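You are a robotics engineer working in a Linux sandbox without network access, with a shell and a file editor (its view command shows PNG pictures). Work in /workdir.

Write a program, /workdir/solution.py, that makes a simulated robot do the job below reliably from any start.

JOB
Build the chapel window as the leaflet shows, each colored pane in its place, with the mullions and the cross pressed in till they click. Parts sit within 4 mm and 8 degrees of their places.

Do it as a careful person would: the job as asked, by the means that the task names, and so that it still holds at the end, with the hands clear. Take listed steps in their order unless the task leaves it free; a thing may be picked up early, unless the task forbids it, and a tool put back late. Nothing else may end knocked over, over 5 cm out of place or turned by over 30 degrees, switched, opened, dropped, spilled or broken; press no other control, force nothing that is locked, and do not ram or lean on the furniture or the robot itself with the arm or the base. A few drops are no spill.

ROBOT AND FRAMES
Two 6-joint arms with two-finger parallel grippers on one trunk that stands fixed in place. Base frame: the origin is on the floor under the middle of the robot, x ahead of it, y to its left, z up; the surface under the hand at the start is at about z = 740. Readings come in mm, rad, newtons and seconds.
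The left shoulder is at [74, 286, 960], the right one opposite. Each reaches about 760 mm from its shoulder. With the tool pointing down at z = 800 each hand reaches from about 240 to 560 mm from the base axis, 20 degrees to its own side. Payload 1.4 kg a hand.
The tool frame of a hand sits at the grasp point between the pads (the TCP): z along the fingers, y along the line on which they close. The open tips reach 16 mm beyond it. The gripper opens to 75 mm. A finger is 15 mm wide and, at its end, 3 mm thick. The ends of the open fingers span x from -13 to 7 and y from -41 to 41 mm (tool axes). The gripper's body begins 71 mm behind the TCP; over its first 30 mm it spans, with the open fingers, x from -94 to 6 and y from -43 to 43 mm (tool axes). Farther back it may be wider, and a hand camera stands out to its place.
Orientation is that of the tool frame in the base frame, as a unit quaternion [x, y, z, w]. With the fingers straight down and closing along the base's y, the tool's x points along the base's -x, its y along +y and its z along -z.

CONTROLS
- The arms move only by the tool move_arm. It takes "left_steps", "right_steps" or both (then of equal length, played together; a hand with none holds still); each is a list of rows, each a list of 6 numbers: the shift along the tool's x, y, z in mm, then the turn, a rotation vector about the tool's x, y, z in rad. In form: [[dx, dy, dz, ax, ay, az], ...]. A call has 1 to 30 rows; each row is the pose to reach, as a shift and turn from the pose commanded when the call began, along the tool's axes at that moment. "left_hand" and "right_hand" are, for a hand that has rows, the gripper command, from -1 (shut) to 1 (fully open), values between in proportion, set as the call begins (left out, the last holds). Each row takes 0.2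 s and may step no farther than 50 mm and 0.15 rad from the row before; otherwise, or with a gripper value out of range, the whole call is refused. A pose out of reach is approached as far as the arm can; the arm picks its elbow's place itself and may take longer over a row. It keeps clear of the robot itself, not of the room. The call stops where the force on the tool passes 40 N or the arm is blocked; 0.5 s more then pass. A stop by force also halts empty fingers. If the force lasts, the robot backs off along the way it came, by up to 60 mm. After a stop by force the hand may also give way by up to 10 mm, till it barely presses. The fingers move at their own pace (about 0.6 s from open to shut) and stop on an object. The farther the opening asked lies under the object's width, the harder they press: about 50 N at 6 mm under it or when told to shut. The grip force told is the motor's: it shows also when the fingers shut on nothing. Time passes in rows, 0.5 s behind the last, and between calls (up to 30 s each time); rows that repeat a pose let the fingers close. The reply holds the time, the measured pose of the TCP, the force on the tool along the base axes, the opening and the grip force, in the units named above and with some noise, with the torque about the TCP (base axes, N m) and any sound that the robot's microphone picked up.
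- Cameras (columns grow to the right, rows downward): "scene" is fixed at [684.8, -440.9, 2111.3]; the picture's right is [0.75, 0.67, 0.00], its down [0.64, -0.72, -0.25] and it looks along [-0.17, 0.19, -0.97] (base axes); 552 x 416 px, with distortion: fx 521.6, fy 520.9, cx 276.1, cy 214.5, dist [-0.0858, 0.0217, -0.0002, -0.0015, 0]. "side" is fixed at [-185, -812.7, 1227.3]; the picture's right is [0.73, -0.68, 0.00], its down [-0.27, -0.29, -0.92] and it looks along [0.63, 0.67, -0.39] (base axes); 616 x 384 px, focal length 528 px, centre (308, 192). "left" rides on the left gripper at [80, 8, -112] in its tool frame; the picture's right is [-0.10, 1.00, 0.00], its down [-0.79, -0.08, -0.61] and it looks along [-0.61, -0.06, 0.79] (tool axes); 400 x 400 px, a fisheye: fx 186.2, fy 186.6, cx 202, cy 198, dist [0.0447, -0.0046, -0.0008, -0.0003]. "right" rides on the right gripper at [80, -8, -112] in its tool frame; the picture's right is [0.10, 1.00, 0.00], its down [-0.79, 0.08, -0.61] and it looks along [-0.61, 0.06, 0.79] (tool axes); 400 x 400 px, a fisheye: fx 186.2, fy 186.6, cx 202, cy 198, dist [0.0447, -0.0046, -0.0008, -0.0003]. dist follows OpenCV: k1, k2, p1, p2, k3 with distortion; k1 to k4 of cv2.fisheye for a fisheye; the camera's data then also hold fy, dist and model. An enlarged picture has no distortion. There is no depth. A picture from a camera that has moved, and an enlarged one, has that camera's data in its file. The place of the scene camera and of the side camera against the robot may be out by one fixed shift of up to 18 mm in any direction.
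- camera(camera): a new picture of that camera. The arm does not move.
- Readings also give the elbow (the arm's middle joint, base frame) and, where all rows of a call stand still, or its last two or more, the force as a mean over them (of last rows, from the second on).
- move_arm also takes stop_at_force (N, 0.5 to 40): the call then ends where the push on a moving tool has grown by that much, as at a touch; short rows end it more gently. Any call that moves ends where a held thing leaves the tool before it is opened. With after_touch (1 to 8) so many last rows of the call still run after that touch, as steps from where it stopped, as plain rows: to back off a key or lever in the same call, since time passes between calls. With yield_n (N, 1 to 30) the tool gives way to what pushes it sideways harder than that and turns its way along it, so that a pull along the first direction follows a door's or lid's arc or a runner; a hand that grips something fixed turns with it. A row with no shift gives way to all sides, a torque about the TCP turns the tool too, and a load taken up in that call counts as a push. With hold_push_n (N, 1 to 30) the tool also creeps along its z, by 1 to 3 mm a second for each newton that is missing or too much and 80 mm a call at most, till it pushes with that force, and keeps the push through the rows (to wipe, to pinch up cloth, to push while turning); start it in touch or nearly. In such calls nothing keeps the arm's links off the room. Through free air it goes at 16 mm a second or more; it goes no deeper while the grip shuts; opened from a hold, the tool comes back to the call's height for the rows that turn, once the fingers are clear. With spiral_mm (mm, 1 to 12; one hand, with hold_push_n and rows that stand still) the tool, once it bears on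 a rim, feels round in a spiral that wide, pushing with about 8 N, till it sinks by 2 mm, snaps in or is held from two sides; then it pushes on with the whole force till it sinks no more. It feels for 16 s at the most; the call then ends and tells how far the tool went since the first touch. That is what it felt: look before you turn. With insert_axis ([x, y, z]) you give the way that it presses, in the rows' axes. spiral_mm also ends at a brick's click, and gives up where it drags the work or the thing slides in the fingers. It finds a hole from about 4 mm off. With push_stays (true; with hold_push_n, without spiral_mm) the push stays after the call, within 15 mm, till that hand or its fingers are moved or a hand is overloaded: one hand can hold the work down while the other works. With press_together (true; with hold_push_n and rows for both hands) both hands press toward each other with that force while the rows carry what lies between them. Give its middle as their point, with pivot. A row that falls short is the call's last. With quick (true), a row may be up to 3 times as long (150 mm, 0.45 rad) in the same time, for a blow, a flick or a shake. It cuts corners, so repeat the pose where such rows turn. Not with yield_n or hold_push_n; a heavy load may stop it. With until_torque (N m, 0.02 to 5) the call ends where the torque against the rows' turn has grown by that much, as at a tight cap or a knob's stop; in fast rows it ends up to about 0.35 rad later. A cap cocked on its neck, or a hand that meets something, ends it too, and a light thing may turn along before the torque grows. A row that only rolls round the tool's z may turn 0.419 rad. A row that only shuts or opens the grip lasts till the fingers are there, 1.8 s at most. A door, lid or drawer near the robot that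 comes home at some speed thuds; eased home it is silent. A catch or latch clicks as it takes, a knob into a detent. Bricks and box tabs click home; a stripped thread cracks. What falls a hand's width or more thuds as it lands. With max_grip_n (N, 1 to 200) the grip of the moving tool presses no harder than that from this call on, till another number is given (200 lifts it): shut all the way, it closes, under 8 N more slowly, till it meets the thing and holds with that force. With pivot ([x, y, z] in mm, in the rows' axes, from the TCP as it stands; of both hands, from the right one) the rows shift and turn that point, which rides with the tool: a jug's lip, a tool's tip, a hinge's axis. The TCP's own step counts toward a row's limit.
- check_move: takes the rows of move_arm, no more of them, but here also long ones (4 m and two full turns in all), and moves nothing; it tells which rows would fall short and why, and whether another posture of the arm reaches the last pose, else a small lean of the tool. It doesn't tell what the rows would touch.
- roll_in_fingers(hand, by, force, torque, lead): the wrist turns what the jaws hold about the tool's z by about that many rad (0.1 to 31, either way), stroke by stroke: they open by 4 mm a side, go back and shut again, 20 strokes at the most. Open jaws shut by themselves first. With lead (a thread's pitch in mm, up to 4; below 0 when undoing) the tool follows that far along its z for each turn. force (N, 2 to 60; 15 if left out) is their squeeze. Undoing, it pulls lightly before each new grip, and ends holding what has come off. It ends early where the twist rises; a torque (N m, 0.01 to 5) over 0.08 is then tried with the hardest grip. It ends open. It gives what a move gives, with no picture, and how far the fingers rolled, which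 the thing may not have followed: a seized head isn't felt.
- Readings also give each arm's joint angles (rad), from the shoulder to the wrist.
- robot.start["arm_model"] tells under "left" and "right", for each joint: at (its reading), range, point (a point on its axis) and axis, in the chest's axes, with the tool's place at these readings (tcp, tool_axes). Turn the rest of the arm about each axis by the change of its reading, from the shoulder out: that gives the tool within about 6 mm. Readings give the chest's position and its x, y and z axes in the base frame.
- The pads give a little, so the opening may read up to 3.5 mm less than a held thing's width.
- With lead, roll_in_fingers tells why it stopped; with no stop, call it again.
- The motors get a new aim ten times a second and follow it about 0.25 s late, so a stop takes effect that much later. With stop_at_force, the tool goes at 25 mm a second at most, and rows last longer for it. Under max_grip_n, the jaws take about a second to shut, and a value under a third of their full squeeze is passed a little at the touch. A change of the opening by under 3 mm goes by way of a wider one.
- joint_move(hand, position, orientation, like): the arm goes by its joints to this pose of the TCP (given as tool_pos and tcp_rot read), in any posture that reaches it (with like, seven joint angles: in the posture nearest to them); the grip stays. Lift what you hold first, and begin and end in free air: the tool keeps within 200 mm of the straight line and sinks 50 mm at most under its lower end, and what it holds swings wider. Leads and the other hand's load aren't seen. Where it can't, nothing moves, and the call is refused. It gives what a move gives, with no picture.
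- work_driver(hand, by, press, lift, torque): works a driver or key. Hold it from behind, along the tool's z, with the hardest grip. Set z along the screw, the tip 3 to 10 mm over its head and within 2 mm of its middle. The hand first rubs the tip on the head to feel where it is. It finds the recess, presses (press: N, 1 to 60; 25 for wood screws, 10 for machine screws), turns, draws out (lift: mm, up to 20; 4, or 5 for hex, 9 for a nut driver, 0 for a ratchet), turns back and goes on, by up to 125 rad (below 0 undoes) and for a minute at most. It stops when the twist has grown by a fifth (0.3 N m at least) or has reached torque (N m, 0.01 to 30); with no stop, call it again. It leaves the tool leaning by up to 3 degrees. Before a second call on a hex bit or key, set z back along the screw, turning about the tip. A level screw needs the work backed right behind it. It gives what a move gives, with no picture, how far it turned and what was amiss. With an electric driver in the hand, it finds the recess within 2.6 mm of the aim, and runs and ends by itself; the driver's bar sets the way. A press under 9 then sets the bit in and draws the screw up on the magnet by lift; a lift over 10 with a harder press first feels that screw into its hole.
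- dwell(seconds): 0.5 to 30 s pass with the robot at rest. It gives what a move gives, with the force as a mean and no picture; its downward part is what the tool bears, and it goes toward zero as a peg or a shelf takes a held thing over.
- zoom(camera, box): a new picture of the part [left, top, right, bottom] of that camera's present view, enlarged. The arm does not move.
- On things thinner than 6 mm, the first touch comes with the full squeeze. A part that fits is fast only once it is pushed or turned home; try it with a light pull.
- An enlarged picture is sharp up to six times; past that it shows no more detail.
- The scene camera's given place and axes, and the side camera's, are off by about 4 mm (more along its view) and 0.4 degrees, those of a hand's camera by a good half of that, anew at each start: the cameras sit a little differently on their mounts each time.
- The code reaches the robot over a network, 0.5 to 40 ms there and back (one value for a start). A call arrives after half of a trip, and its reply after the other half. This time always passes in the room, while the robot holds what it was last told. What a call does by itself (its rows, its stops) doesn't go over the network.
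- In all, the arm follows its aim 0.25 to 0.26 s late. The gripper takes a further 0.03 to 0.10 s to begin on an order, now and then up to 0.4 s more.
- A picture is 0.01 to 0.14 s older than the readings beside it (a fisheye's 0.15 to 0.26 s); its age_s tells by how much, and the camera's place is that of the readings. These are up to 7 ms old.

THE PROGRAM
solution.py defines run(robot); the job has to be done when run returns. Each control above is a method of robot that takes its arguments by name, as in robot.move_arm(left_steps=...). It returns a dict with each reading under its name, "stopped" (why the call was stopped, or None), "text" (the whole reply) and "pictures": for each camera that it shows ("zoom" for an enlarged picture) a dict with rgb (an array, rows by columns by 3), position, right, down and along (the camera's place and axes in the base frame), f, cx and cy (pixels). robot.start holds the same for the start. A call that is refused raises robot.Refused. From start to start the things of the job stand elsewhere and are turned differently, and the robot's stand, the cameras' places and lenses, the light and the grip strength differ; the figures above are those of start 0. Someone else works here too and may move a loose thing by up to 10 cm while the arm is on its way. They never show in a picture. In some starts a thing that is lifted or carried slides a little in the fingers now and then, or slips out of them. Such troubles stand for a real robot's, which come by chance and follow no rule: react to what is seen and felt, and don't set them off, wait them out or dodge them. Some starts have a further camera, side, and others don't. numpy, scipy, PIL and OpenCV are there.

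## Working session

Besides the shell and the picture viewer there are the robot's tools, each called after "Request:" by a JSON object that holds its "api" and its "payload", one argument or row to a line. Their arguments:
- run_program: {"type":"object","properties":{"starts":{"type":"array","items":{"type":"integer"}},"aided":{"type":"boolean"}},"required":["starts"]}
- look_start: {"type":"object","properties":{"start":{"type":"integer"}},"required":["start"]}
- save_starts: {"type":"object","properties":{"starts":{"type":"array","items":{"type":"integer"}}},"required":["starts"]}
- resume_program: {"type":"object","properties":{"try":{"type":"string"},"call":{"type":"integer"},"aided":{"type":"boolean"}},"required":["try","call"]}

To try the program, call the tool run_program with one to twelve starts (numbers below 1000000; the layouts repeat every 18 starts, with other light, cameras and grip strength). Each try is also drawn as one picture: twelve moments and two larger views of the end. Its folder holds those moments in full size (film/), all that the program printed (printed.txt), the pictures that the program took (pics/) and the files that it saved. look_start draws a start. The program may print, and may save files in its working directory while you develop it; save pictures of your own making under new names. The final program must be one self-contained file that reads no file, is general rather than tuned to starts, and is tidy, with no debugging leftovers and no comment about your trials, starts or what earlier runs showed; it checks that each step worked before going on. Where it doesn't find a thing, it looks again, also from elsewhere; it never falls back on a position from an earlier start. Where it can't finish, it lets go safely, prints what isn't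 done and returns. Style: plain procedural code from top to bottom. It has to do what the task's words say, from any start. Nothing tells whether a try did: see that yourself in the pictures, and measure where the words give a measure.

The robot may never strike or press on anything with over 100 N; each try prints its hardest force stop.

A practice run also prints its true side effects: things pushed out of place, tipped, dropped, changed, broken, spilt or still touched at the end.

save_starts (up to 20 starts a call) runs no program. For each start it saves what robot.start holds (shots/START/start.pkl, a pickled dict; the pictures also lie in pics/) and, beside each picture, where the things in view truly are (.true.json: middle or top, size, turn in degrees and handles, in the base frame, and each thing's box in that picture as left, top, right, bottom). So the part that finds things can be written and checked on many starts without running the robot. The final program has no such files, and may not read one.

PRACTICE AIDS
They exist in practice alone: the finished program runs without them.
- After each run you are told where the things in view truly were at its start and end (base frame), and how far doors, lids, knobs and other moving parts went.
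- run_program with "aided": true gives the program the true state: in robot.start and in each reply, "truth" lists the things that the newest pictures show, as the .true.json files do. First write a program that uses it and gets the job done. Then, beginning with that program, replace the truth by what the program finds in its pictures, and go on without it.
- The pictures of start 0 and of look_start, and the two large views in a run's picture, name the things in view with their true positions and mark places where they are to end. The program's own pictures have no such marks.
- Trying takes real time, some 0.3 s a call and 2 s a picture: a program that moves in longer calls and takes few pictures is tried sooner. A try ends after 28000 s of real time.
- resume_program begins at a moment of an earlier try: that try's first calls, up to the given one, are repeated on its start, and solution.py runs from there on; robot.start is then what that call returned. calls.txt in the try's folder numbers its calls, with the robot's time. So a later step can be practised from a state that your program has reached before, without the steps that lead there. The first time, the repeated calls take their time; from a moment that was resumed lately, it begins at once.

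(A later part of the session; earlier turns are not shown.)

```bash
cd /workdir && cat src/p3_vision.py
```

```text
# ---------------------------------------------------------------- pictures

TABLE_TINT = np.array([-0.135, -0.085])
PAINTS = {"wood": (67, 16, 0.22, 0.7), "brown": (39, 14, 0.22, 0.9), "gold": (76, 14, 0.7, 9.0),
          "yellow": (82, 14, 0.7, 9.0), "red": (0, 20, 0.7, 9.0), "green": (140, 28, 0.4, 9.0),
          "blue": (-134, 25, 0.45, 9.0), "purple": (-58, 28, 0.35, 9.0), "table": (-148, 35, 0.085, 0.35)}
things = {}
casts = {}
chance = np.random.default_rng(0)


def tints(rgb):
    logs = np.log(rgb.astype(np.float32) + 6)
    return np.stack([logs[..., 0] - logs[..., 1], logs[..., 1] - logs[..., 2]], -1)


def make_view(camera, picture):
    pose = shift(*picture["position"])
    pose[:3, :3] = Rotation.from_matrix(np.array([picture[k] for k in ("right", "down", "along")]).T).as_matrix()
    return {"camera": camera, "pose": pose, "rgb": picture["rgb"].astype(np.float32), "maps": {},
            "focal": np.array([picture["f"], picture.get("fy", picture["f"])]),
            "centre": np.array([picture["cx"], picture["cy"]]),
            "fisheye": picture.get("model") == "fisheye", "dist": picture.get("dist", [0.0] * 5)}


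def project(view, points):
    local = (np.asarray(points) - view["pose"][:3, 3]) @ view["pose"][:3, :3]
    k = view["dist"]
    if view["fisheye"]:
        angle = np.arctan2(length(local[..., :2]), local[..., 2])[..., None]
        flat = unit(local[..., :2]) * angle * np.polyval([k[3], k[2], k[1], k[0], 1], angle ** 2)
    else:
        flat = local[..., :2] / np.maximum(local[..., 2:], 1.0)
        r2 = np.minimum(length(flat) ** 2, 2.0)[..., None]
        skew = np.array([k[3], k[2]])
        flat = flat * (np.polyval([k[4], k[1], k[0], 1], r2) + 2 * (flat @ skew)[..., None]) + r2 * skew
    return flat * view["focal"] + view["centre"] - 0.5


def in_picture(view, pixels, border=4):
    size = np.array(view["rgb"].shape[1::-1])
    inside = ((pixels > border) & (pixels < size - 1 - border)).all(-1)
    return inside & (length(pixels - size / 2) < 0.53 * size[0] - border) if view["fisheye"] else inside


def sample(image, pixels):
    """The image's values at an array of pixels, rows by columns by 2."""
    return cv2.remap(image, pixels.astype(np.float32), None, cv2.INTER_LINEAR, borderMode=cv2.BORDER_REPLICATE)


def learn_cast(view):
    """Take the camera's colour cast from the pale blue table."""
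    x, y = np.mgrid[230:620:6, -400:450:6].reshape(2, -1)
    pixels = project(view, np.stack([x, y, 0 * x + TABLE], -1))
    colours = sample(view["rgb"], pixels[None])[0][in_picture(view, pixels)]
    tint = tints(colours)
    pale = tint[(length(tint) < 0.33) & (colours.mean(-1) > 95)]
    casts[view["camera"]] = np.percentile(pale, 30, 0) - TABLE_TINT if len(pale) > 100 else np.zeros(2)


def ramp(values, low, high):
    return np.clip((values - low) / (high - low), 0, 1)


def paint_map(view, paint):
    """How well each pixel matches a paint, from 0 to 1."""
    maps = view["maps"]
    if not maps:
        smooth = cv2.GaussianBlur(view["rgb"], (0, 0), 0.7)
        tint = tints(smooth) - casts[view["camera"]] * ramp(smooth[..., 1:], 256, 225)
        tint[..., 0] = np.where((smooth[..., 0] > 246) & (tint[..., 1] > 0.15),
                                np.maximum(tint[..., 0], 0.45 * tint[..., 1]), tint[..., 0])
        maps.update(hue=np.arctan2(tint[..., 1], tint[..., 0]) / DEG, depth=length(tint),
                    light=np.log(view["rgb"].mean(-1) + 6))
    if paint not in maps:
        if paint == "white":
            shaded = 0.14 * ramp(maps["light"], 5.35, 5.1)
            match = (ramp(maps["depth"] - shaded, 0.18, 0.11) * ramp(maps["light"], 4.0, 4.4)
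                     * (1 - paint_map(view, "table")))
        elif paint == "tinted":
            match = np.max([paint_map(view, one) for one in PANE_PAINTS], 0)
        elif paint == "black":
            match = ramp(maps["depth"], 0.26, 0.16) * ramp(maps["light"], 4.7, 4.3)
        else:
            hue, width, low, high = PAINTS[paint]
            match = (ramp(abs((maps["hue"] - hue + 180) % 360 - 180), 1.3 * width, 0.7 * width)
                     * ramp(maps["depth"], 0.7 * low, 1.15 * low) * ramp(maps["depth"], 1.2 * high, 0.85 * high))
        maps[paint] = match.astype(np.float32)
    return maps[paint]


# ---------------------------------------------------------------- fitting shapes to pictures

def first_hits(origin, ends, among=None):
    """For rays from a point: where each first meets a known thing (1 at its end), and the paint there."""
    nearest, paints = np.full(len(ends), np.inf), np.full(len(ends), "", "U8")
    rays = unit(ends - origin)
    for thing in things.values() if among is None else among:
        back = inverse(thing["pose"])
        start = apply(back, [origin])[0]
        for part in SHAPES[thing["shape"]]["solids"]:
            middle = (part["points"].min(0) + part["points"].max(0)) / 2
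            towards = thing["pose"][:3, :3] @ (middle - start)
            near = np.flatnonzero(length(np.cross(rays, towards)) < length(part["points"] - middle).max())
            slope = (apply(back, ends[near]) - start) @ part["planes"][:, :3].T + 1e-12
            crossing = -(part["planes"][:, :3] @ start + part["planes"][:, 3]) / slope
            enter = np.where(slope < 0, crossing, -np.inf).max(1)
            hit = (enter < np.where(slope > 0, crossing, np.inf).min(1)) & (enter > 0) & (enter < nearest[near])
            nearest[near[hit]], paints[near[hit]] = enter[hit], part["paint"]
    return nearest, paints


def pick_rows(table, rows):
    return {key: column[rows] for key, column in table.items()}


def visible_edges(view, names, most=500):
    """Points on those edges of the named things that the view should show."""
    eye, tables = view["pose"][:3, 3], []
    for name in names:
        edges, pose = dict(SHAPES[things[name]["shape"]]["edges"]), things[name]["pose"]
        edges["at"] = apply(pose, edges["at"])
        edges.update({key: edges[key] @ pose[:3, :3].T for key in ("along", "first", "second")})
        tables.append(edges)
    edges = {key: np.concatenate([table[key] for table in tables]) for key in tables[0]}
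    ray = unit(edges["at"] - eye)
    first, second = ((ray * edges[key]).sum(-1) < 0 for key in ("first", "second"))
    sharp = (edges["first"] * edges["second"]).sum(-1) < 0.75
    wanted = np.choose(edges["kind"], [(first != second) | (first & sharp), first, first & ~second])
    edges["crease"] = (edges["kind"] == OUTLINE) & first & second
    outward = unit(np.cross(edges["along"], ray))
    lean = edges["second"] + edges["first"] * np.where(first & second, -1, 1)[:, None]
    edges["outward"] = outward * np.sign((outward * lean).sum(-1))[:, None]
    pixels = project(view, edges["at"])
    tangent = project(view, edges["at"] + edges["along"] * 0.1) - pixels
    across = project(view, edges["at"] + edges["outward"] * 0.1) - pixels
    normal = unit(tangent[:, ::-1] * [1, -1])
    edges["normal"] = normal * np.sign((normal * across).sum(-1))[:, None]
    edges["scale"] = abs((normal * across).sum(-1)) * 10 + 1e-6
    wanted &= in_picture(view, pixels) & (edges["from_end"] * length(tangent) * 10 > 1.2)
    rows = np.flatnonzero(wanted)
    cells = np.c_[pixels[rows] // 3, (edges["normal"][rows] * 1.2).round(), edges["crease"][rows]]
    rows = rows[np.sort(np.unique(cells, axis=0, return_index=True)[1])]
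    edges = pick_rows(edges, rows[::1 + len(rows) // (2 * most)])
    aside = edges["outward"] * (2.5 / edges["scale"])[:, None]
    slack = np.where(edges["kind"] == OUTLINE, 0.4, 5.0) / length(edges["at"] - eye)
    free = first_hits(eye, edges["at"])[0] > 1 - slack
    for side in (-1, 1):
        reach, paints = first_hits(eye, edges["at"] + side * aside)
        free &= (reach > 1 - slack - 3 * length(aside) / length(edges["at"] - eye)) | (paints == edges["paint"]) & (side < 0)
    edges["crease"] |= (edges["kind"] == OUTLINE) & (paints == edges["paint"])
    edges["channel"] = np.where(edges["kind"] == OUTLINE, edges["paint"], "light")
    rows = np.flatnonzero(free)
    return pick_rows(edges, rows[::1 + len(rows) // most])


def correction(twist, centre):
    return shift(*centre) @ from_step(twist) @ shift(*-centre)


def pixel_slopes(view, points, centre):
    """How the pixels of points move when the points shift, and turn about a centre."""
    pixels = project(view, points)
    moves = [np.broadcast_to(axis, points.shape) for axis in np.eye(3)]
    moves += [np.cross(axis, points - centre) for axis in np.eye(3)]
    sizes = [0.1] * 3 + [0.001] * 3
    return pixels, np.stack([(project(view, points + m * s) - pixels) / s for m, s in zip(moves, sizes)], -1)


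def outline_slope(view, channel, blur):
    """The gradient of a paint's map, scaled to about 1 at a clean outline."""
    if (channel, blur) not in view["maps"]:
        paint_map(view, "table")
        smooth = cv2.GaussianBlur(paint_map(view, channel), (0, 0), blur)
        slope = np.dstack(np.gradient(smooth)[::-1]) * 2.5 * blur
        view["maps"][channel, blur] = (slope / np.maximum(1, length(slope))[..., None]).astype(np.float32)
    return view["maps"][channel, blur]


def rough_fit(view, edges, centre, spread):
    """Search widely for the move, in units of the spread, that lays outlines on their paints."""
    rows = np.flatnonzero(~edges["crease"])
    edges = pick_rows(edges, rows[::1 + len(rows) // 250])
    if len(rows) < 10:
        return np.zeros(spread.shape[1])
    pixels, slopes = pixel_slopes(view, edges["at"], centre)
    slopes = slopes @ spread
    stiffness, axes = np.linalg.eigh(np.einsum("nia,nib->ab", slopes, slopes) / len(pixels))
    tries = chance.normal(size=(3000, len(axes))) * 1.3
    tries[0] = 0
    for blur in (5.0, 3.5, 2.5, 1.8, 1.3):
        moved = pixels + (tries @ slopes.reshape(-1, len(axes)).T).reshape(len(tries), -1, 2)
        score = -0.008 * (tries ** 2).sum(1)
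        for channel in np.unique(edges["channel"]):
            mine = edges["channel"] == channel
            slope = sample(outline_slope(view, channel, blur), moved[:, mine])
            score -= np.einsum("kni,ni->k", slope, edges["normal"][mine]) / len(pixels)
        best = tries[np.argsort(-score)[:25]]
        jitter = np.minimum(0.6, 0.4 * blur / np.sqrt(abs(stiffness) + 1e-9))
        tries = np.vstack([best, best.repeat(32, 0) + (chance.normal(size=(800, len(axes))) * jitter) @ axes.T])
    return best[0]


def edge_offsets(view, edges, pixels, reach):
    """Along each normal: how far off the likeliest edge lies, and how clear it is (0 to 1)."""
    steps = np.arange(-reach - 2, reach + 2.1, 0.5)
    line = pixels[:, None] + steps[:, None] * edges["normal"][:, None]
    beside = (edges["normal"][:, ::-1] * [1, -1])[:, None]
    colour = sum(sample(view["rgb"], line + k * beside) for k in (-1, 0, 1)) / 3
    change = colour[:, 5:-3] - colour[:, 3:-5]
    inner, outer = np.log(colour[:, 1:-7] + 10), np.log(colour[:, 7:-1] + 10)
    match = np.zeros(line.shape[:2], np.float32)
    for paint in np.unique(edges["paint"]):
        match[edges["paint"] == paint] = sample(paint_map(view, paint), line[edges["paint"] == paint])
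    gate = np.where(edges["crease"][:, None], np.minimum(match[:, :-8], match[:, 8:]),
                    (0.15 + 0.85 * match[:, :-8]) * (1 - 0.6 * match[:, 8:]))
    gate = np.where(edges["kind"][:, None] == OUTLINE, gate, (change.sum(-1) < 0) * match[:, :-8] ** 0.3)
    size = length(change)
    clarity = ramp(length(outer - inner), 0.06, 0.35) * gate
    peak = (size[:, 1:-1] >= size[:, :-2]) & (size[:, 1:-1] > size[:, 2:])
    merit = peak * (clarity * np.sqrt(size) * np.exp(-(steps[4:-4] / reach) ** 2))[:, 1:-1]
    rows, k = np.arange(len(pixels)), merit.argmax(1) + 1
    before, here, after = size[rows, k - 1], size[rows, k], size[rows, k + 1]
    offsets = steps[k + 4] + 0.25 * np.clip((after - before) / (2 * here - before - after + 1e-6), -1, 1)
    return offsets, clarity[rows, k] * (merit.max(1) > 0)


def move_things(names, move):
    for name in names:
        things[name]["pose"] = move @ things[name]["pose"]


def fit(names, views, centre, spread, search=True):
    """Find the rigid move that lays the named things on the pictures.

    The columns of spread are the moves (shift, turn about centre) to be expected. Gives the move,
    the share of the outline that was found again, and the spread that is left.
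    """
    amount, move, found, information = np.zeros(spread.shape[1]), np.eye(4), 0.0, np.eye(spread.shape[1])
    if search:
        amount = rough_fit(views[0], visible_edges(views[0], names), centre, spread)
    for count, reaches in enumerate([(4, 3, 2)] + [(6, 4, 3)] * (len(views) > 1) + [(2, 2)]):
        move = correction(spread @ amount, centre)
        move_things(names, move)
        seen = [(view, visible_edges(view, names)) for view in (views if count else views[:1])]
        move_things(names, inverse(move))
        seen = [(view, edges, apply(inverse(move), edges["at"])) for view, edges in seen if len(edges["at"]) > 5]
        if not seen:
            return np.eye(4), 0.0, spread
        for reach in reaches:
            rows = []
            for view, edges, points in seen:
                twist = spread @ amount
                pixels, slopes = pixel_slopes(view, apply(correction(twist, centre), points), centre + twist[:3])
                offsets, clarity = edge_offsets(view, edges, pixels, reach)
                noise = np.hypot(0.3, 0.15 * edges["scale"])
                weight = clarity * np.where(edges["crease"], 0.3, 1) * min(1, 60 / len(points))
                rows.append((np.einsum("ni,nia->na", edges["normal"], slopes) @ spread, offsets, noise, weight,
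                             clarity, edges["crease"]))
            slopes, offsets, noise, weight, clarity, crease = map(np.concatenate, zip(*rows))
            change = np.zeros(len(amount))
            for loose in (2 * reach, reach, 2, 2):
                trust = weight / noise ** 2 / (1 + ((offsets - slopes @ change) / (loose * noise)) ** 2) ** 2
                information = np.eye(len(amount)) + (slopes.T * trust) @ slopes
                change = np.linalg.solve(information, (slopes.T * trust) @ offsets - amount)
            amount = amount + change
            close = abs(offsets - slopes @ change) < 0.4 + 2 * noise
            found = (close & (clarity > 0.3) & ~crease).sum() / max(12, (~crease).sum())
    return correction(spread @ amount, centre), found, spread @ np.linalg.cholesky(np.linalg.inv(information))


# ---------------------------------------------------------------- searching the table

def footprint(members, cell):
    """Probe points for a group of things at the origin: on its top, and on a ring round it."""
    points = np.vstack([apply(m["pose"], SHAPES[m["shape"]]["points"]) for m in members])
    half = int(abs(points[:, :2]).max() / cell) + 6
    x, y = np.mgrid[-half:half + 1, -half:half + 1].reshape(2, -1) * cell
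    reach, paints = first_hits(np.array([0, 0, 1e6]), np.stack([x, y, 0 * x], -1), members)
    heights = np.where(np.isfinite(reach), (1 - reach) * 1e6, 0)
    inside = np.isfinite(reach).reshape(2 * half + 1, -1)
    away = cv2.distanceTransform((~inside).astype(np.uint8), cv2.DIST_L2, 3).ravel()
    layers = {}
    for paint in set(paints) & {"white", *PAINTS}:
        levels = np.where(paints == paint, (heights / (4 * cell)).round(), -1)
        share = (paints == paint).sum() ** 0.5 / sum((paints == p).sum() ** 0.5 for p in set(paints) - {""})
        for level in np.unique(levels[levels >= 0]):
            chosen = levels == level
            layers[paint, heights[chosen].mean()] = (np.c_[x, y][chosen], share / (paints == paint).sum())
    ring = (away > 1.3) & (away < 4.3)
    main = SHAPES[members[0]["shape"]]["solids"][0]["paint"]
    layers[main, 0.4 * min(points[:, 2].max(), 24) + 0.01] = (np.c_[x, y][ring], -1 / ring.sum())
    return layers, int(half * 1.42)


def likely_places(view, members, area, yaws, count, cell=3.0):
    """The places on the table, within an area, where the picture looks most like the group."""
    layers, half = footprint(members, cell)
    x, y = np.meshgrid(np.arange(area[0], area[1], cell), np.arange(area[2], area[3], cell), indexing="ij")
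    wide_x, wide_y = np.meshgrid(area[0] + np.arange(-half, len(x) + half) * cell,
                                 area[2] + np.arange(-half, x.shape[1] + half) * cell, indexing="ij")
    flats = {}
    for paint, height in layers:
        pixels = project(view, np.stack([wide_x, wide_y, 0 * wide_x + TABLE + height], -1))
        flats[paint, height] = np.where(in_picture(view, pixels, 0), sample(paint_map(view, paint), pixels), 0.3)
    best, best_yaw = np.full(x.shape, -1.0), np.zeros(x.shape)
    for yaw in yaws:
        score = 0
        for key, (probes, weight) in layers.items():
            kernel = np.zeros((2 * half + 1,) * 2, np.float32)
            np.add.at(kernel, tuple((probes @ turn(Z, yaw)[:2, :2].T / cell).round().astype(int).T + half), weight)
            score += cv2.matchTemplate(flats[key].astype(np.float32), kernel, cv2.TM_CCORR)
        best_yaw, best = np.where(score > best, yaw, best_yaw), np.maximum(score, best)
    places = []
    for _ in range(count):
        k = np.unravel_index(best.argmax(), best.shape)
        places.append((best[k], on_table(x[k], y[k], best_yaw[k])))
        best[np.hypot(x - x[k], y - y[k]) < 0.5 * half * cell] = -1
    return places
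```

```bash
cd /workdir && cat src/p4_move.py src/p5_plan.py
```

```text
# ---------------------------------------------------------------- moving the arms

LAG = np.array([7.0, 27.5, 18.5, 22.0, 16.3, 12.7]) / 1000
SAG = np.array([0.0, -4.0, -3.0, 0.0, 0.0, 0.0]) / 1000
PLAY = np.array([4.5, 1.6, 0.0, 0.0, 3.0, 2.3]) / 1000
STIFFNESS = np.array([80, 80, 80, 10, 10, 10]) * 1000.0
TIPS = (0, 0, 10)
JOINT_CHOICES = np.array(list(itertools.product((0, 1), repeat=6)))
arms = {}
belief = SimpleNamespace(slots={}, cover=np.zeros((0, 0)), latched=0, tried=[], reseated=[], lost=[])


class Trouble(Exception):
    """A step did not work out. It names the thing that has to be looked for again, if any."""

    def __init__(self, message, missing=None):
        super().__init__(message)
        self.missing = missing


def read_joints(reply, hand):
    """The joint angles as read, sharpened by the finer reading of the tool's place."""
    joints = np.delete(reply[hand + "_joint angles"], 2)
    place = tool_at(hand, joints)[:3, 3]
    slopes = jacobian(hand, joints, place)[:3]
    return joints + slopes.T @ np.linalg.solve(slopes @ slopes.T + 125 ** 2 * np.eye(3), reply[hand + "_tool_pos"] - place)


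def make_arm(robot, hand):
    joints = read_joints(robot.start, hand)
    camera = make_view(hand, robot.start["pictures"][hand])["pose"]
    return SimpleNamespace(robot=robot, hand=hand, aim=joints, adrift=True, link=joints, offset=np.zeros(6),
                           lag=LAG.copy(), sag=SAG.copy(), mount=inverse(tool_at(hand, joints)) @ camera,
                           held=None, grip=None, width=0.0)


def follow_arm(arm):
    """Put the model of the hand, and what it holds, where the arm truly is."""
    arm.joints = arm.link + arm.offset
    arm.tool = tool_at(arm.hand, arm.joints)
    for part, side in (("palm", 0), ("finger+", 1), ("finger-", -1)):
        things[f"{arm.hand} {part}"] = {"shape": part, "pose": arm.tool @ shift(y=side * arm.opening / 2),
                                        "base": arm.hand}
    if arm.held:
        things[arm.held]["pose"] = arm.tool @ arm.grip


def note(reply):
    for hand, arm in arms.items():
        arm.read = read_joints(reply, hand)
        arm.link = np.clip(arm.link, arm.read - PLAY, arm.read + PLAY)
        arm.opening, arm.force = reply[hand + "_opening"], np.array(reply[hand + "_ft_force"])
        follow_arm(arm)
    sounds = str(reply.get("heard", ""))
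    belief.latched += sounds.count("snap") - sounds.count("pop")
    return reply


def effort(hand, path):
    """How many rows of move_arm each leg of a path of joint angles takes."""
    poses = tool_at(hand, path)
    steps = step_between(poses[:-1], poses[1:])
    return np.maximum(length(steps[:, :3]) / 40, length(steps[:, 3:]) / 0.09)


def send(arm, aims, **options):
    """Command one set of joint angles after another."""
    aims = np.vstack([arm.aim, np.clip(aims, LOWEST, HIGHEST)])
    aims = np.vstack([np.linspace(a, b, int(rows) + 2)[1:] for a, b, rows in zip(aims, aims[1:], effort(arm.hand, aims))])
    for first in range(0, len(aims), 30):
        rows = step_between(tool_at(arm.hand, arm.aim), tool_at(arm.hand, aims[first:first + 30]))
        reply = note(arm.robot.move_arm(**{arm.hand + "_steps": rows.tolist()}, **options))
        arm.aim = aims[first:first + 30][-1]
        if reply["stopped"] or any("out of reach" in key for key in reply):
            arm.aim, arm.adrift = arm.read, True
            raise Trouble(f"the {arm.hand} arm stopped: {reply['stopped'] or 'out of reach'}")


def resync(arm):
    """After a stop the commanded pose is unknown: set it anew, in free air."""
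    if arm.adrift:
        pose = tool_at(arm.hand, arm.read)
        note(arm.robot.joint_move(hand=arm.hand, position=pose[:3, 3].tolist(),
                                  orientation=Rotation.from_matrix(pose[:3, :3]).as_quat().tolist(),
                                  like=np.insert(arm.read, 2, 0).tolist()))
        arm.aim, arm.adrift = joints_for(arm.hand, pose), False


def bearing(arm, push=0.0):
    """What the soft joints must be told beyond their angles, to bear what is held and to push down."""
    point = things[arm.held]["pose"][:3, 3] if arm.held else apply(arm.tool, [TIPS])[0]
    lift = (WEIGHTS.get(things[arm.held]["shape"], 0.0) if arm.held else 0.0) - push
    return arm.sag + jacobian(arm.hand, arm.joints, point)[2] * lift / STIFFNESS


def drive(arm, path, push=0.0, learn=False, **options):
    """Go along true joint angles, leading each joint by the friction that holds it back."""
    if np.isnan(path).any():
        raise Trouble(f"the {arm.hand} arm does not reach")
    place, way, aims = arm.link, np.zeros(6), []
    for goal in np.array(path) - arm.offset:
        moves = abs(goal - place) > 0.0005
        way, place = np.where(moves, np.sign(goal - place), way), np.where(moves, goal, place)
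        aims.append(np.where(way, place + way * (arm.lag + PLAY), arm.read))
    first_way = np.sign(aims[0] - arm.read)
    rest = np.where(way, place + way * PLAY, arm.read)
    take_up = arm.read + 0.8 * first_way * arm.lag
    send(arm, np.array([take_up, *aims, aims[-1], aims[-1], rest]) + bearing(arm, push), **options)
    if learn:
        short = np.clip(rest - arm.read, -0.008, 0.008) * abs(way)
        arm.lag = np.clip(arm.lag + 0.25 * short * way, 0.6 * LAG, 1.6 * LAG)
        arm.sag = arm.sag + 0.25 * short


def eased(hand, corners, pace=1.0):
    """Joint angles along a path with corners, starting and ending gently."""
    fine = np.vstack([np.linspace(a, b, 8, endpoint=False) for a, b in zip(corners, corners[1:])] + [corners[-1]])
    done = np.r_[0, np.cumsum(effort(hand, fine) + 1e-9)]
    parts = np.linspace(0, np.pi, int(1.6 * done[-1] / pace) + 5)[1:]
    return np.stack([np.interp(done[-1] * (1 - np.cos(parts)) / 2, done, column) for column in fine.T], -1)


def slide(arm, goal, pace=0.4):
    """Take the tool to a pose in a straight line."""
    step = step_between(arm.tool, goal)
    corners = joints_for(arm.hand, np.array([arm.tool @ from_step(step * part) for part in np.linspace(0, 1, 7)]))
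    if np.isnan(corners).any():
        raise Trouble(f"the {arm.hand} arm does not reach")
    drive(arm, eased(arm.hand, corners, pace))


def settle(arm, goal, tip, within, turn_within, lean=(0.0, 0.0)):
    """Nudge a few joints at a time till a point of the tool (tip, in its frame) is where the goal puts it.

    The height matters less: the point may lie a little off along an upright or leaning line.
    """
    weigh = np.diag(1 / np.array([within, within, max(within, 2.0), *[turn_within] * 3]))
    weigh[:2, 2] = -np.array(lean) / within
    for _ in range(10):
        here, there = apply(arm.tool, [tip])[0], apply(goal, [tip])[0]
        miss = weigh @ np.r_[there - here, Rotation.from_matrix(goal[:3, :3] @ arm.tool[:3, :3].T).as_rotvec()]
        if max(length(miss[:3]), length(miss[3:])) < 1:
            return True
        slopes = weigh @ jacobian(arm.hand, arm.joints, here) * JOINT_CHOICES[1:, None]
        nudges = np.linalg.pinv(slopes) @ miss
        left = length(miss - np.einsum("kij,kj->ki", slopes, nudges)) ** 2 + (slopes ** 2).sum((1, 2)) * 0.0012 ** 2
        drive(arm, arm.joints + np.linspace(0, 1, 4)[1:, None] * nudges[left.argmin()], learn=True)
    return False


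def shoulder_lean(arm, point):
    """How far a point goes sideways for each mm that the shoulder alone lifts it."""
    slopes = jacobian(arm.hand, arm.joints, point)[:3, 1]
    return slopes[:2] / slopes[2]


def dip(arm, point, drop, push):
    """Lower a point by the shoulder alone, while friction keeps the other joints still."""
    nudge = -drop / jacobian(arm.hand, arm.joints, point)[2, 1] * np.eye(6)[1]
    drive(arm, arm.joints + np.linspace(0, 1, 5)[1:, None] * nudge, push)


def finger_order(arm, opening):
    return {} if opening is None else {arm.hand + "_hand": float(np.clip(opening / 37.5 - 1, -1, 1))}


def set_fingers(arm, opening):
    send(arm, [arm.aim] * 4, **finger_order(arm, opening))


# ---------------------------------------------------------------- planning

PARKED = np.array([-1.25, 0.0, 1.3, 1.2, 1.57, 0.0])
FINGER_BALLS = [(x, side * thick, z, radius, side)
                for z, inner, count, thick, radius in [(14.5, -7.5, 3, 1.5, 1.5), (8, -12, 4, 2, 2.5), (2, -16, 4, 2.5, 3.5),
                                                       (-5, -21, 5, 3, 4.5), (-13, -25, 5, 4, 6), (-23, -31, 4, 6, 9),
                                                       (-35, -38, 4, 9, 13), (-52, -52, 3, 13, 18)]
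                for x in np.linspace(inner, 6 - thick, count) for side in (1, -1)]
BODY_BALLS = [(x, y, -94, 32, 0) for x in (-72, -44, -16) for y in (-28, 0, 28)] + [
    (-44, 0, -130, 42, 0), (-44, 0, -166, 45, 0), (80, 0, -112, 30, 0), (50, 0, -125, 22, 0), (20, 0, -135, 22, 0)]
BALLS = np.array(FINGER_BALLS + BODY_BALLS)


def kind_of(name):
    return things[name]["shape"].split()[-1]


def gaps(centres, radii, ignore):
    """How far balls are from the table and the known things, up to 40 mm."""
    radii = np.broadcast_to(radii, centres.shape[:-1])
    room = np.minimum(centres[..., 2] - TABLE - radii, 40)
    for name, thing in things.items():
        if name not in ignore and thing["base"] not in ignore:
            form = SHAPES[thing["shape"]]
            corners = apply(thing["pose"], form["points"])
            near = np.maximum(corners.min(0) - centres, centres - corners.max(0)).max(-1) - radii < room
            local = apply(inverse(thing["pose"]), centres[near])
            for part in form["solids"]:
                outside = (local @ part["planes"][:, :3].T + part["planes"][:, 3]).max(-1, initial=-1e3)
                room[near] = np.minimum(room[near], outside - radii[near])
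    return room


def clearance(hand, joints, opening, load=np.zeros((0, 3)), ignore=()):
    """The room round hand, forearm and load (points in the tool's frame) for each set of joint angles."""
    frames = links(hand, joints)
    on_tool = np.vstack([BALLS[:, :3] + BALLS[:, 4:] * [0, opening / 2, 0], load])
    forearm = [(x, 0, 60) for x in (65, 125, 185, 245)]
    centres = np.concatenate([apply(frames[-1], on_tool), apply(frames[2], forearm)], -2)
    return gaps(centres, np.r_[BALLS[:, 3], np.zeros(len(load)), [45] * 4], [*SIDE, *ignore]).min(-1)


def load_of(arm):
    if not arm.held:
        return np.zeros((0, 3))
    points = SHAPES[things[arm.held]["shape"]]["edges"]["at"]
    return apply(arm.grip, points[::1 + len(points) // 70])


def route(arm, goal):
    """Corners of a path of joint angles that keeps clear, and rather high."""
    start, best, least = arm.joints, None, np.inf
    ends = clearance(arm.hand, np.array([start, goal]), arm.opening, load_of(arm))
    for margin, scatter in itertools.product((1.0, 0.6, 0.2), (0.0, 0.1, 0.2, 0.35, 0.5, 0.7)):
        parts = np.sort(chance.beta(0.6, 0.6, (40, 2, 1)), 1)
        vias = start + (goal - start) * parts + chance.normal(size=(40, 2, 6)) * scatter
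        rises = chance.uniform(0, 150, (40, 1)) * (np.arange(40) > 0)[:, None]
        vias = joints_for(arm.hand, shift(z=rises) @ tool_at(arm.hand, vias))
        for via in vias[leeway(vias).min(1) > 0][:20]:
            corners = np.array([start, *via, goal])
            rows = effort(arm.hand, corners)
            if rows.sum() > least:
                continue
            path = np.vstack([np.linspace(a, b, int(2 * n) + 3) for a, b, n in zip(corners, corners[1:], rows)])
            tools = tool_at(arm.hand, path)
            way = np.r_[0, np.cumsum(length(np.diff(tools[:, :3, 3], axis=0)))]
            wanted = np.minimum(ends[0] + 0.15 * margin * way, ends[1] + 0.15 * margin * (way[-1] - way)) - 2
            wanted = np.minimum(wanted, 8 + 14 * margin)
            room = clearance(arm.hand, path, arm.opening, load_of(arm))
            lowest = apply(tools, np.vstack([[0, 0, 16], load_of(arm)]))[..., 2].min(1)
            cost = rows.sum() * (1 + ramp(lowest, 915, 800).mean() + ramp(room, 40, 15).mean())
            if (room > wanted).all() and cost < least:
                best, least = corners, cost
        if best is not None:
            return best
    raise Trouble(f"there is no free way for the {arm.hand} arm")


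def travel(arm, goal, opening=None):
    """Go to joint angles through free air, with the other arm out of the way."""
    other = arms[OTHER[arm.hand]]
    if goal is not PARKED and abs(other.joints - PARKED).max() > 0.2:
        travel(other, PARKED)
    resync(arm)
    drive(arm, eased(arm.hand, route(arm, goal)), **finger_order(arm, opening))
    doubt(arm.hand, [0.003] * 6)


def viewpoint(arm, point, distance, swing=0.0):
    """Joint angles from which the hand's camera sees a point past the fingers, and their cost."""
    ahead = np.arctan2(point[1] - 300 * SIDE[arm.hand], point[0] - 60)
    yaw, tilt, far = (np.mgrid[-60:61:20, -20:51:10, 0:121:40].reshape(3, -1).T * [DEG, DEG, 1]).T
    poses = (shift(*point) @ turn(Z, ahead + yaw) @ turn(Y, -tilt) @ DOWN @ turn(Y, -16 * DEG)
             @ shift(z=-distance - far) @ turn(Y, 16 * DEG) @ shift(*-arm.mount[:3, 3]))
    joints = joints_for(arm.hand, poses)
    cost = abs(yaw - swing) + abs(tilt - 15 * DEG) + far / 80 + 3 * ramp(leeway(joints), 0.3, 0.05)
    rows = np.flatnonzero(leeway(joints) > 0.05)
    cost[leeway(joints) <= 0.05] = np.inf
    cost[rows[clearance(arm.hand, joints[rows], arm.opening) < 30]] = np.inf
    return joints[cost.argmin()], cost.min()


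# For each kind of part, the ways to hold it: the turn of the closing line from the part's y, the
# width, how low the finger tips go, where they stop if the part lies, the pad's height, and a cost.
GRIPS = {"light": [(0, 38, 7.5, 8, 10, 0.0)],
         "mullion": [(90, 16, 119, 9, 30, 0.0), (0, 18, 119, 8, 30, 0.15), (90, 16, 139, 0, 10, 1.0)],
         "pane": [(90, 56, 20, 2.5, 20, 0.0), (0, 5, 20, 0, 20, 0.3)],
         "gable": [(90, 28, 58, 8, 12, 0.0), (0, 30, 35, 0, 25, 1.2)],
         "cross": [(0, 10, 38, 0, 28, 0.0), (90, 38, 39, 5, 12, 0.1)]}
HALF_TURNS = turn(Z, np.array([0, np.pi]))
SYMMETRIES = {"light": turn(Z, np.arange(0, 360, 20) * DEG), "mullion": HALF_TURNS, "gable": HALF_TURNS,
              "cross": HALF_TURNS,
              "pane": np.concatenate([HALF_TURNS, HALF_TURNS @ shift(z=PANE_HEIGHT) @ turn(X, np.pi)])}


def grasps_for(yaw, width, floor, far_side, pad, cost):
    """Tool poses in the part's frame for one way to hold it, with their costs."""
    tilt = np.arange(-130, 131, 8) * DEG + 2 * DEG
    upright = np.clip(pad / 2 * np.tan(np.clip(tilt - 20 * DEG, -1, 1)), -8, 8)
    lying = np.sign(tilt) * (far_side - 1 - 6.7 * abs(np.cos(tilt)))
    wanted = np.r_[abs(tilt) < 100 * DEG, (abs(tilt) > 40 * DEG) & (far_side > 0)]
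    tilt, across, extra = np.tile(tilt, 2)[wanted], np.r_[upright, lying][wanted], np.repeat([0, 0.8], len(tilt))[wanted]
    poses = (turn(Z, yaw * DEG) @ shift(across, 0, floor + 6.7 * abs(np.sin(tilt))) @ turn(Y, -tilt) @ DOWN
             @ shift(0.7, 0, -15.6))
    return poses, cost + extra + abs(tilt - 22 * DEG) + 3 * ramp(tilt, 0, -40 * DEG)


def gape(width):
    return min(75, width + 14)


def working_costs(arm, tools, opening, care=1.0):
    """How awkward it is to work at tool poses and straight above them; infinite where it can't be done."""
    joints = joints_for(arm.hand, shift(z=np.array([0, 16, 55])[:, None, None]) @ tools)
    room = leeway(joints - arm.offset).min(0)
    within = room > 0.05 * care
    costs = np.where(within, 1.5 * ramp(room, 0.35, 0.05) ** 2, np.inf)
    costs[within] += np.where(clearance(arm.hand, joints[:, within], opening).min(0) > 1.2 * care - 1, 0, np.inf)
    return costs


def holds(name, pose):
    """For each arm and grip, the cost of holding a part at a pose, by symmetry and grasp."""
    at_rest, things[name]["pose"] = things[name]["pose"], pose
    poses = pose @ SYMMETRIES[kind_of(name)][:, None]
    costs = {(hand, grip): working_costs(arms[hand], poses @ grasps_for(*grip)[0], gape(grip[1]))
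             for hand in SIDE for grip in GRIPS[kind_of(name)]}
    things[name]["pose"] = at_rest
    return costs


def cheapest(moves):
    return min(moves, key=lambda move: move.cost, default=SimpleNamespace(cost=np.inf))


def best_move(name, taking, leaving, place):
    """The best arm and grasp that do both for taking a part and for leaving it."""
    moves = []
    for hand, grip in taking:
        grasps, costs = grasps_for(*grip)
        costs = costs + taking[hand, grip].min(0) + leaving[hand, grip].min(0)
        k = costs.argmin()
        moves.append(SimpleNamespace(cost=costs[k] + 0.5 * belief.tried.count((name, hand, grip)), name=name,
                                     arm=arms[hand], grip=grip, place=place,
                                     grasp=SYMMETRIES[kind_of(name)][taking[hand, grip][:, k].argmin()] @ grasps[k]))
    return cheapest(moves)


def make_place(shape_name, pose, on=None, entry=0.0, release=0.0, span=30.0, catch=False):
    """Where a part goes: how far above its seat it enters and is let go, and how wide the mouth is."""
    return SimpleNamespace(shape=shape_name, pose=pose, on=on, entry=entry, release=release, span=span,
                           catch=catch, part=None)


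def place_pose(place, rise=0.0):
    return shift(z=rise) @ (things[place.on]["pose"] if place.on else np.eye(4)) @ place.pose


def direct_move(name, place):
    return best_move(name, holds(name, things[name]["pose"]), holds(name, place_pose(place, place.release)), place)


def free_spots(name, away_from=()):
    """Places on the bare table where a part can be stood for a while."""
    view, shape_name = scene_view(), things[name]["shape"]
    half = abs(SHAPES[shape_name]["points"][:, :2]).max(0) + 28
    probes = [(x * half[0], y * half[1], 0) for x in np.linspace(-1, 1, 9) for y in np.linspace(-1, 1, 5)]
    poses = on_table(*chance.uniform((250, -520, 0), (640, 560, np.pi), (1500, 3)).T)
    bare = (sample(paint_map(view, "table"), project(view, apply(poses, probes))) > 0.3).mean(1) > 0.95
    bare &= gaps(apply(poses @ shift(z=12), probes), 0, [name, *SIDE]).min(1) > 3
    for point in away_from:
        bare &= length(poses[:, :2, 3] - point[:2]) > 200
    return [make_place(shape_name, pose) for pose in poses[bare][:150]]


def move_by_table(names, place, away_from=()):
    """The first of two moves that take one of some like parts to a place, with a new grasp in between."""
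    taking = {name: holds(name, things[name]["pose"]) for name in names}
    leaving, moves = holds(names[0], place_pose(place, place.release)), []
    for spot in free_spots(names[0], away_from):
        between = holds(names[0], spot.pose)
        moves.append(cheapest(best_move(name, taking[name], between, spot) for name in names))
        moves[-1].cost += 1.5 + best_move(names[0], between, leaving, place).cost
    return cheapest(moves)


def in_the_way(name, place, others):
    """The fewest of some other parts without which a part can be taken to a place."""
    for count in range(1, len(others) + 1):
        costs = {}
        for gone in itertools.combinations(others, count):
            move_things(gone, shift(z=-500))
            costs[gone] = direct_move(name, place).cost
            move_things(gone, shift(z=500))
        if min(costs.values()) < 3:
            return min(costs, key=costs.get)
    return ()
```

```bash
cd /workdir && cat src/p6_look.py
```

```text
# ---------------------------------------------------------------- keeping track of things and arms

TABLE_AREA = (200, 760, -600, 700)


def doubt(key, spread):
    """Grow the uncertainty of an arm's joint offsets or of a thing's pose."""
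    if key not in belief.slots:
        belief.slots[key] = len(belief.cover) + np.arange(6)
        belief.cover = np.pad(belief.cover, (0, 6))
    rows = belief.slots[key]
    belief.cover[rows, rows] += np.square(spread)


def group(base):
    """A thing and all that stands on it."""
    return [name for name, thing in things.items() if thing["base"] == base]


def picture(arm):
    view = make_view(arm.hand, arm.robot.camera(camera=arm.hand)["pictures"][arm.hand])
    view["pose"] = arm.tool @ arm.mount
    return view


def close_up(arm, view, points):
    """An enlarged picture of the part of a hand's view that holds the points."""
    pixels = project(view, points)
    half = np.clip(np.ptp(pixels, axis=0).max() / 2 + 8, 34, 110)
    middle = np.clip((pixels.min(0) + pixels.max(0)) / 2, half + 20, 380 - half)
    box = np.r_[middle - half, middle + half].tolist()
    zoom = make_view(arm.hand, arm.robot.zoom(camera=arm.hand, box=box)["pictures"]["zoom"])
    zoom["pose"] = view["pose"]
    return zoom


def sight(arm, base, views, turns=(0.0,), enough=0.5):
    """Fit a group to a hand's pictures, and share the correction between the things and the arms."""
    names, before, centre = group(base), things[base]["pose"], things[base]["pose"][:3, 3]
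    doubt(arm.hand, [0.001] * 6)
    slopes = np.zeros((6, len(belief.cover)))
    slopes[:, belief.slots[base]] = np.eye(6)
    slopes[:, belief.slots[arm.hand]] = -jacobian(arm.hand, arm.joints, centre)
    expected = slopes @ belief.cover @ slopes.T + np.diag([0.5] * 3 + [0.001] * 3) ** 2
    fits = []
    for angle in turns:
        flip = before @ turn(Z, angle) @ inverse(before)
        move_things(names, flip)
        fits.append((*fit(names, views, centre, np.linalg.cholesky(expected)), flip))
        move_things(names, inverse(flip))
    move, found, left, flip = max(fits, key=lambda result: result[1])
    if found < enough:
        return False
    move_things(names, flip)
    seen_from = inverse(move @ things[base]["pose"]) @ arm.tool
    gain = belief.cover @ slopes.T @ inverse(expected)
    change = gain @ step_between(shift(*centre), move @ shift(*centre))
    belief.cover += gain @ (left @ left.T - expected) @ gain.T
    for key, rows in belief.slots.items():
        if key in arms:
            arms[key].offset = arms[key].offset + change[rows]
        elif group(key):
            move_things(group(key), correction(change[rows], things[key]["pose"][:3, 3]))
    exact = joints_for(arm.hand, things[base]["pose"] @ seen_from) - arm.link
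    arm.offset = exact if abs(exact - arm.offset).max() < 0.03 else arm.offset
    follow_arm(arm)
    for view in views:
        view["pose"] = arm.tool @ arm.mount
    return True


def refit(name, views, frame, spreads, enough=0.4):
    """Fit one part alone, free to shift and turn in a frame; a wider spread has to fit clearly better."""
    axes, best, most = np.kron(np.eye(2), frame[:3, :3]), None, enough - 0.04
    for spread in spreads:
        move, found, _ = fit([name], views, frame[:3, 3], axes * spread)
        if found > most + 0.04:
            best, most = move, found
        if most > 0.95:
            break
    if best is not None:
        move_things([name], best)
    return best is not None


def find_mount(arm, view):
    """Correct the camera's place on the hand by where it sees the fingers."""
    names = [arm.hand + " finger+", arm.hand + " finger-"]
    move, found, _ = fit(names, [view], arm.tool[:3, 3], np.eye(6)[:, :3] * 2.5)
    if found > 0.5:
        arm.mount = inverse(move @ arm.tool) @ arm.tool @ arm.mount


# ---------------------------------------------------------------- finding the things

def rider(shape_name, pose):
    return {"shape": shape_name, "pose": pose}


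KIT = {
    "plinth": {},
    "pane rack": {f"pane {k + 1}": rider("tinted pane", shift(x, y, RACK_FLOOR)) for k, (x, y) in enumerate(PANE_SLOTS)},
    "mullion rack": {f"mullion {k + 1}": rider("mullion", shift(x, y, RACK_FLOOR)) for k, (x, y) in enumerate(RACK_SOCKETS)},
    "gable": {},
    "holder": {"cross": rider("cross", shift(z=RACK_FLOOR))},
    "light 1": {},
    "light 2": {},
}
LOOK_ALIKE_TURNS = {"plinth": (0, np.pi), "holder": (0, np.pi / 2)}


def places_for(base, view, count):
    """Where a picture may show a thing with what stands on it, leaving out places that are taken."""
    back = inverse(things[base]["pose"])
    members = [rider(things[name]["shape"], back @ things[name]["pose"]) for name in group(base)]
    yaws = [0.0] if kind_of(base) == "light" else np.arange(0, 180, 15 if base == "holder" else 5) * DEG
    places = [pose for _, pose in likely_places(view, members, TABLE_AREA, yaws, count + 4)]
    return [pose for pose in places if gaps(apply(pose, [(0, 0, 12)]), 0, [base, *SIDE])[0] > 5][:count]


def set_down(base, pose):
    """Believe a group to stand at a pose, and forget what was known of its place."""
    move_things(group(base), pose @ inverse(things[base]["pose"]))
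    doubt(base, [0] * 6)
    belief.cover[belief.slots[base]] = belief.cover[:, belief.slots[base]] = 0


def scene_view():
    return make_view("scene", arms["left"].robot.camera(camera="scene")["pictures"]["scene"])


def look_over(point, distance=290, swing=0.0):
    """Take a picture of a point with the hand that gets there best."""
    free = [arm for arm in arms.values() if not arm.held]
    arm = min(free, key=lambda arm: viewpoint(arm, point, distance, swing)[1] + abs(point[1] - 300 * SIDE[arm.hand]) / 300)
    joints, cost = viewpoint(arm, point, distance, swing)
    if not np.isfinite(cost):
        raise Trouble("no hand gets a view of the place")
    travel(arm, joints)
    return arm, picture(arm)


def confirm(base):
    """Check from near by that a thing is about where it is believed to be."""
    doubt(base, [10, 10, 0, 0, 0, 0 if kind_of(base) == "light" else 0.06 + 0.15 * (base == "holder")])
    for swing in (0.0, 0.7):
        arm, view = look_over(things[base]["pose"][:3, 3] + [0, 0, 30], swing=swing)
        if sight(arm, base, [view], LOOK_ALIKE_TURNS.get(base, (0,))):
            return True
    return False


def search_views(near):
    """Pictures of the table: from above with the arms parked, and then from the hands."""
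    for arm in arms.values():
        travel(arm, PARKED)
    yield scene_view()
    points = [np.array([x, y, TABLE]) for x in (330, 560) for y in (-330, -110, 110, 330)]
    for point in sorted(points, key=lambda point: length(point - near)):
        yield look_over(point, 330)[1]


def search(base):
    """Look for a thing that is not where it was believed to be."""
    tried = []
    for view in search_views(things[base]["pose"][:3, 3]):
        for pose in places_for(base, view, 2):
            if sum(length(pose[:3, 3] - other) < 25 for other in tried) < 2:
                tried.append(pose[:3, 3])
                set_down(base, pose)
                if confirm(base):
                    return
    raise Trouble(f"the {base} was not found", base)


def find_stands(view):
    """The leaflet's stand, and one that turns its back on the robot, rise behind the kit."""
    for name, facing in (("leaflet stand", -90), ("other stand", 90)):
        taken = [thing["pose"][:3, 3] for thing in things.values() if thing["shape"] == "stand"]
        yaws, fits = (facing + np.arange(-24, 25, 4)) * DEG, []
        for _, pose in likely_places(view, [rider("stand", np.eye(4))], (560, 950, -600, 700), yaws, 4, cell=8.0):
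            if all(length(pose[:3, 3] - other) > 300 for other in taken):
                things[name] = {"shape": "stand", "pose": pose, "base": name}
                move, found, _ = fit([name], [view], pose[:3, 3], np.eye(6)[:, [0, 1, 5]] * [25, 25, 0.06])
                fits.append((found, move @ pose))
        if fits:
            things[name]["pose"] = max(fits, key=lambda result: result[0])[1]


def name_panes():
    """Tell by its paint which pane stands in each slot of the rack."""
    paints, names = [paint for row in PANE_ROWS for paint in row], list(KIT["pane rack"])
    probes = [(x, 0, z) for x in range(-22, 23, 4) for z in (28, 33, 38)]
    match = np.zeros((len(paints), len(names)))
    for count, swing in enumerate((0.0, 0.7, -0.7)):
        arm, view = look_over(things["pane rack"]["pose"][:3, 3] + [0, 0, 30], swing=swing)
        if not sight(arm, "pane rack", [view]):
            raise Trouble("the pane rack is not where it was", "pane rack")
        pixels = np.array([project(view, apply(things[name]["pose"], probes)) for name in names])
        match += np.array([sample(paint_map(view, paint), pixels).mean(1) for paint in paints])
        chosen = linear_sum_assignment(-match)
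        if np.sort(match[chosen])[1] > 0.35 * (count + 1):
            break
    for k, slot in zip(*chosen):
        things[names[slot]]["shape"] = paints[k] + " pane"


def wake(robot):
    """Set up the models of the arms, and of their cameras."""
    for hand in SIDE:
        arms[hand] = make_arm(robot, hand)
        doubt(hand, [0.02, 0.02, 0.02, 0.04, 0.04, 0.04])
    things["shelf"] = {"shape": "shelf", "pose": np.eye(4), "base": "shelf"}
    note(robot.start)
    for arm in arms.values():
        view = make_view(arm.hand, robot.start["pictures"][arm.hand])
        learn_cast(view)
        find_mount(arm, view)


def survey():
    """Find the kit: roughly from above, with the arms parked, and then from near by."""
    for arm in arms.values():
        travel(arm, PARKED)
    view = scene_view()
    learn_cast(view)
    find_stands(view)
    for base, riders in KIT.items():
        things[base] = {"shape": base.rstrip(" 12"), "pose": np.eye(4), "base": base}
        things.update({name: dict(part, base=base) for name, part in riders.items()})
        for pose in places_for(base, view, 1):
            set_down(base, pose)
    for base in KIT:
        if things[base]["pose"][2, 3] < TABLE / 2 or not confirm(base):
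            set_down(base, shift(z=-500) @ things[base]["pose"])
            belief.lost.append(base)
```

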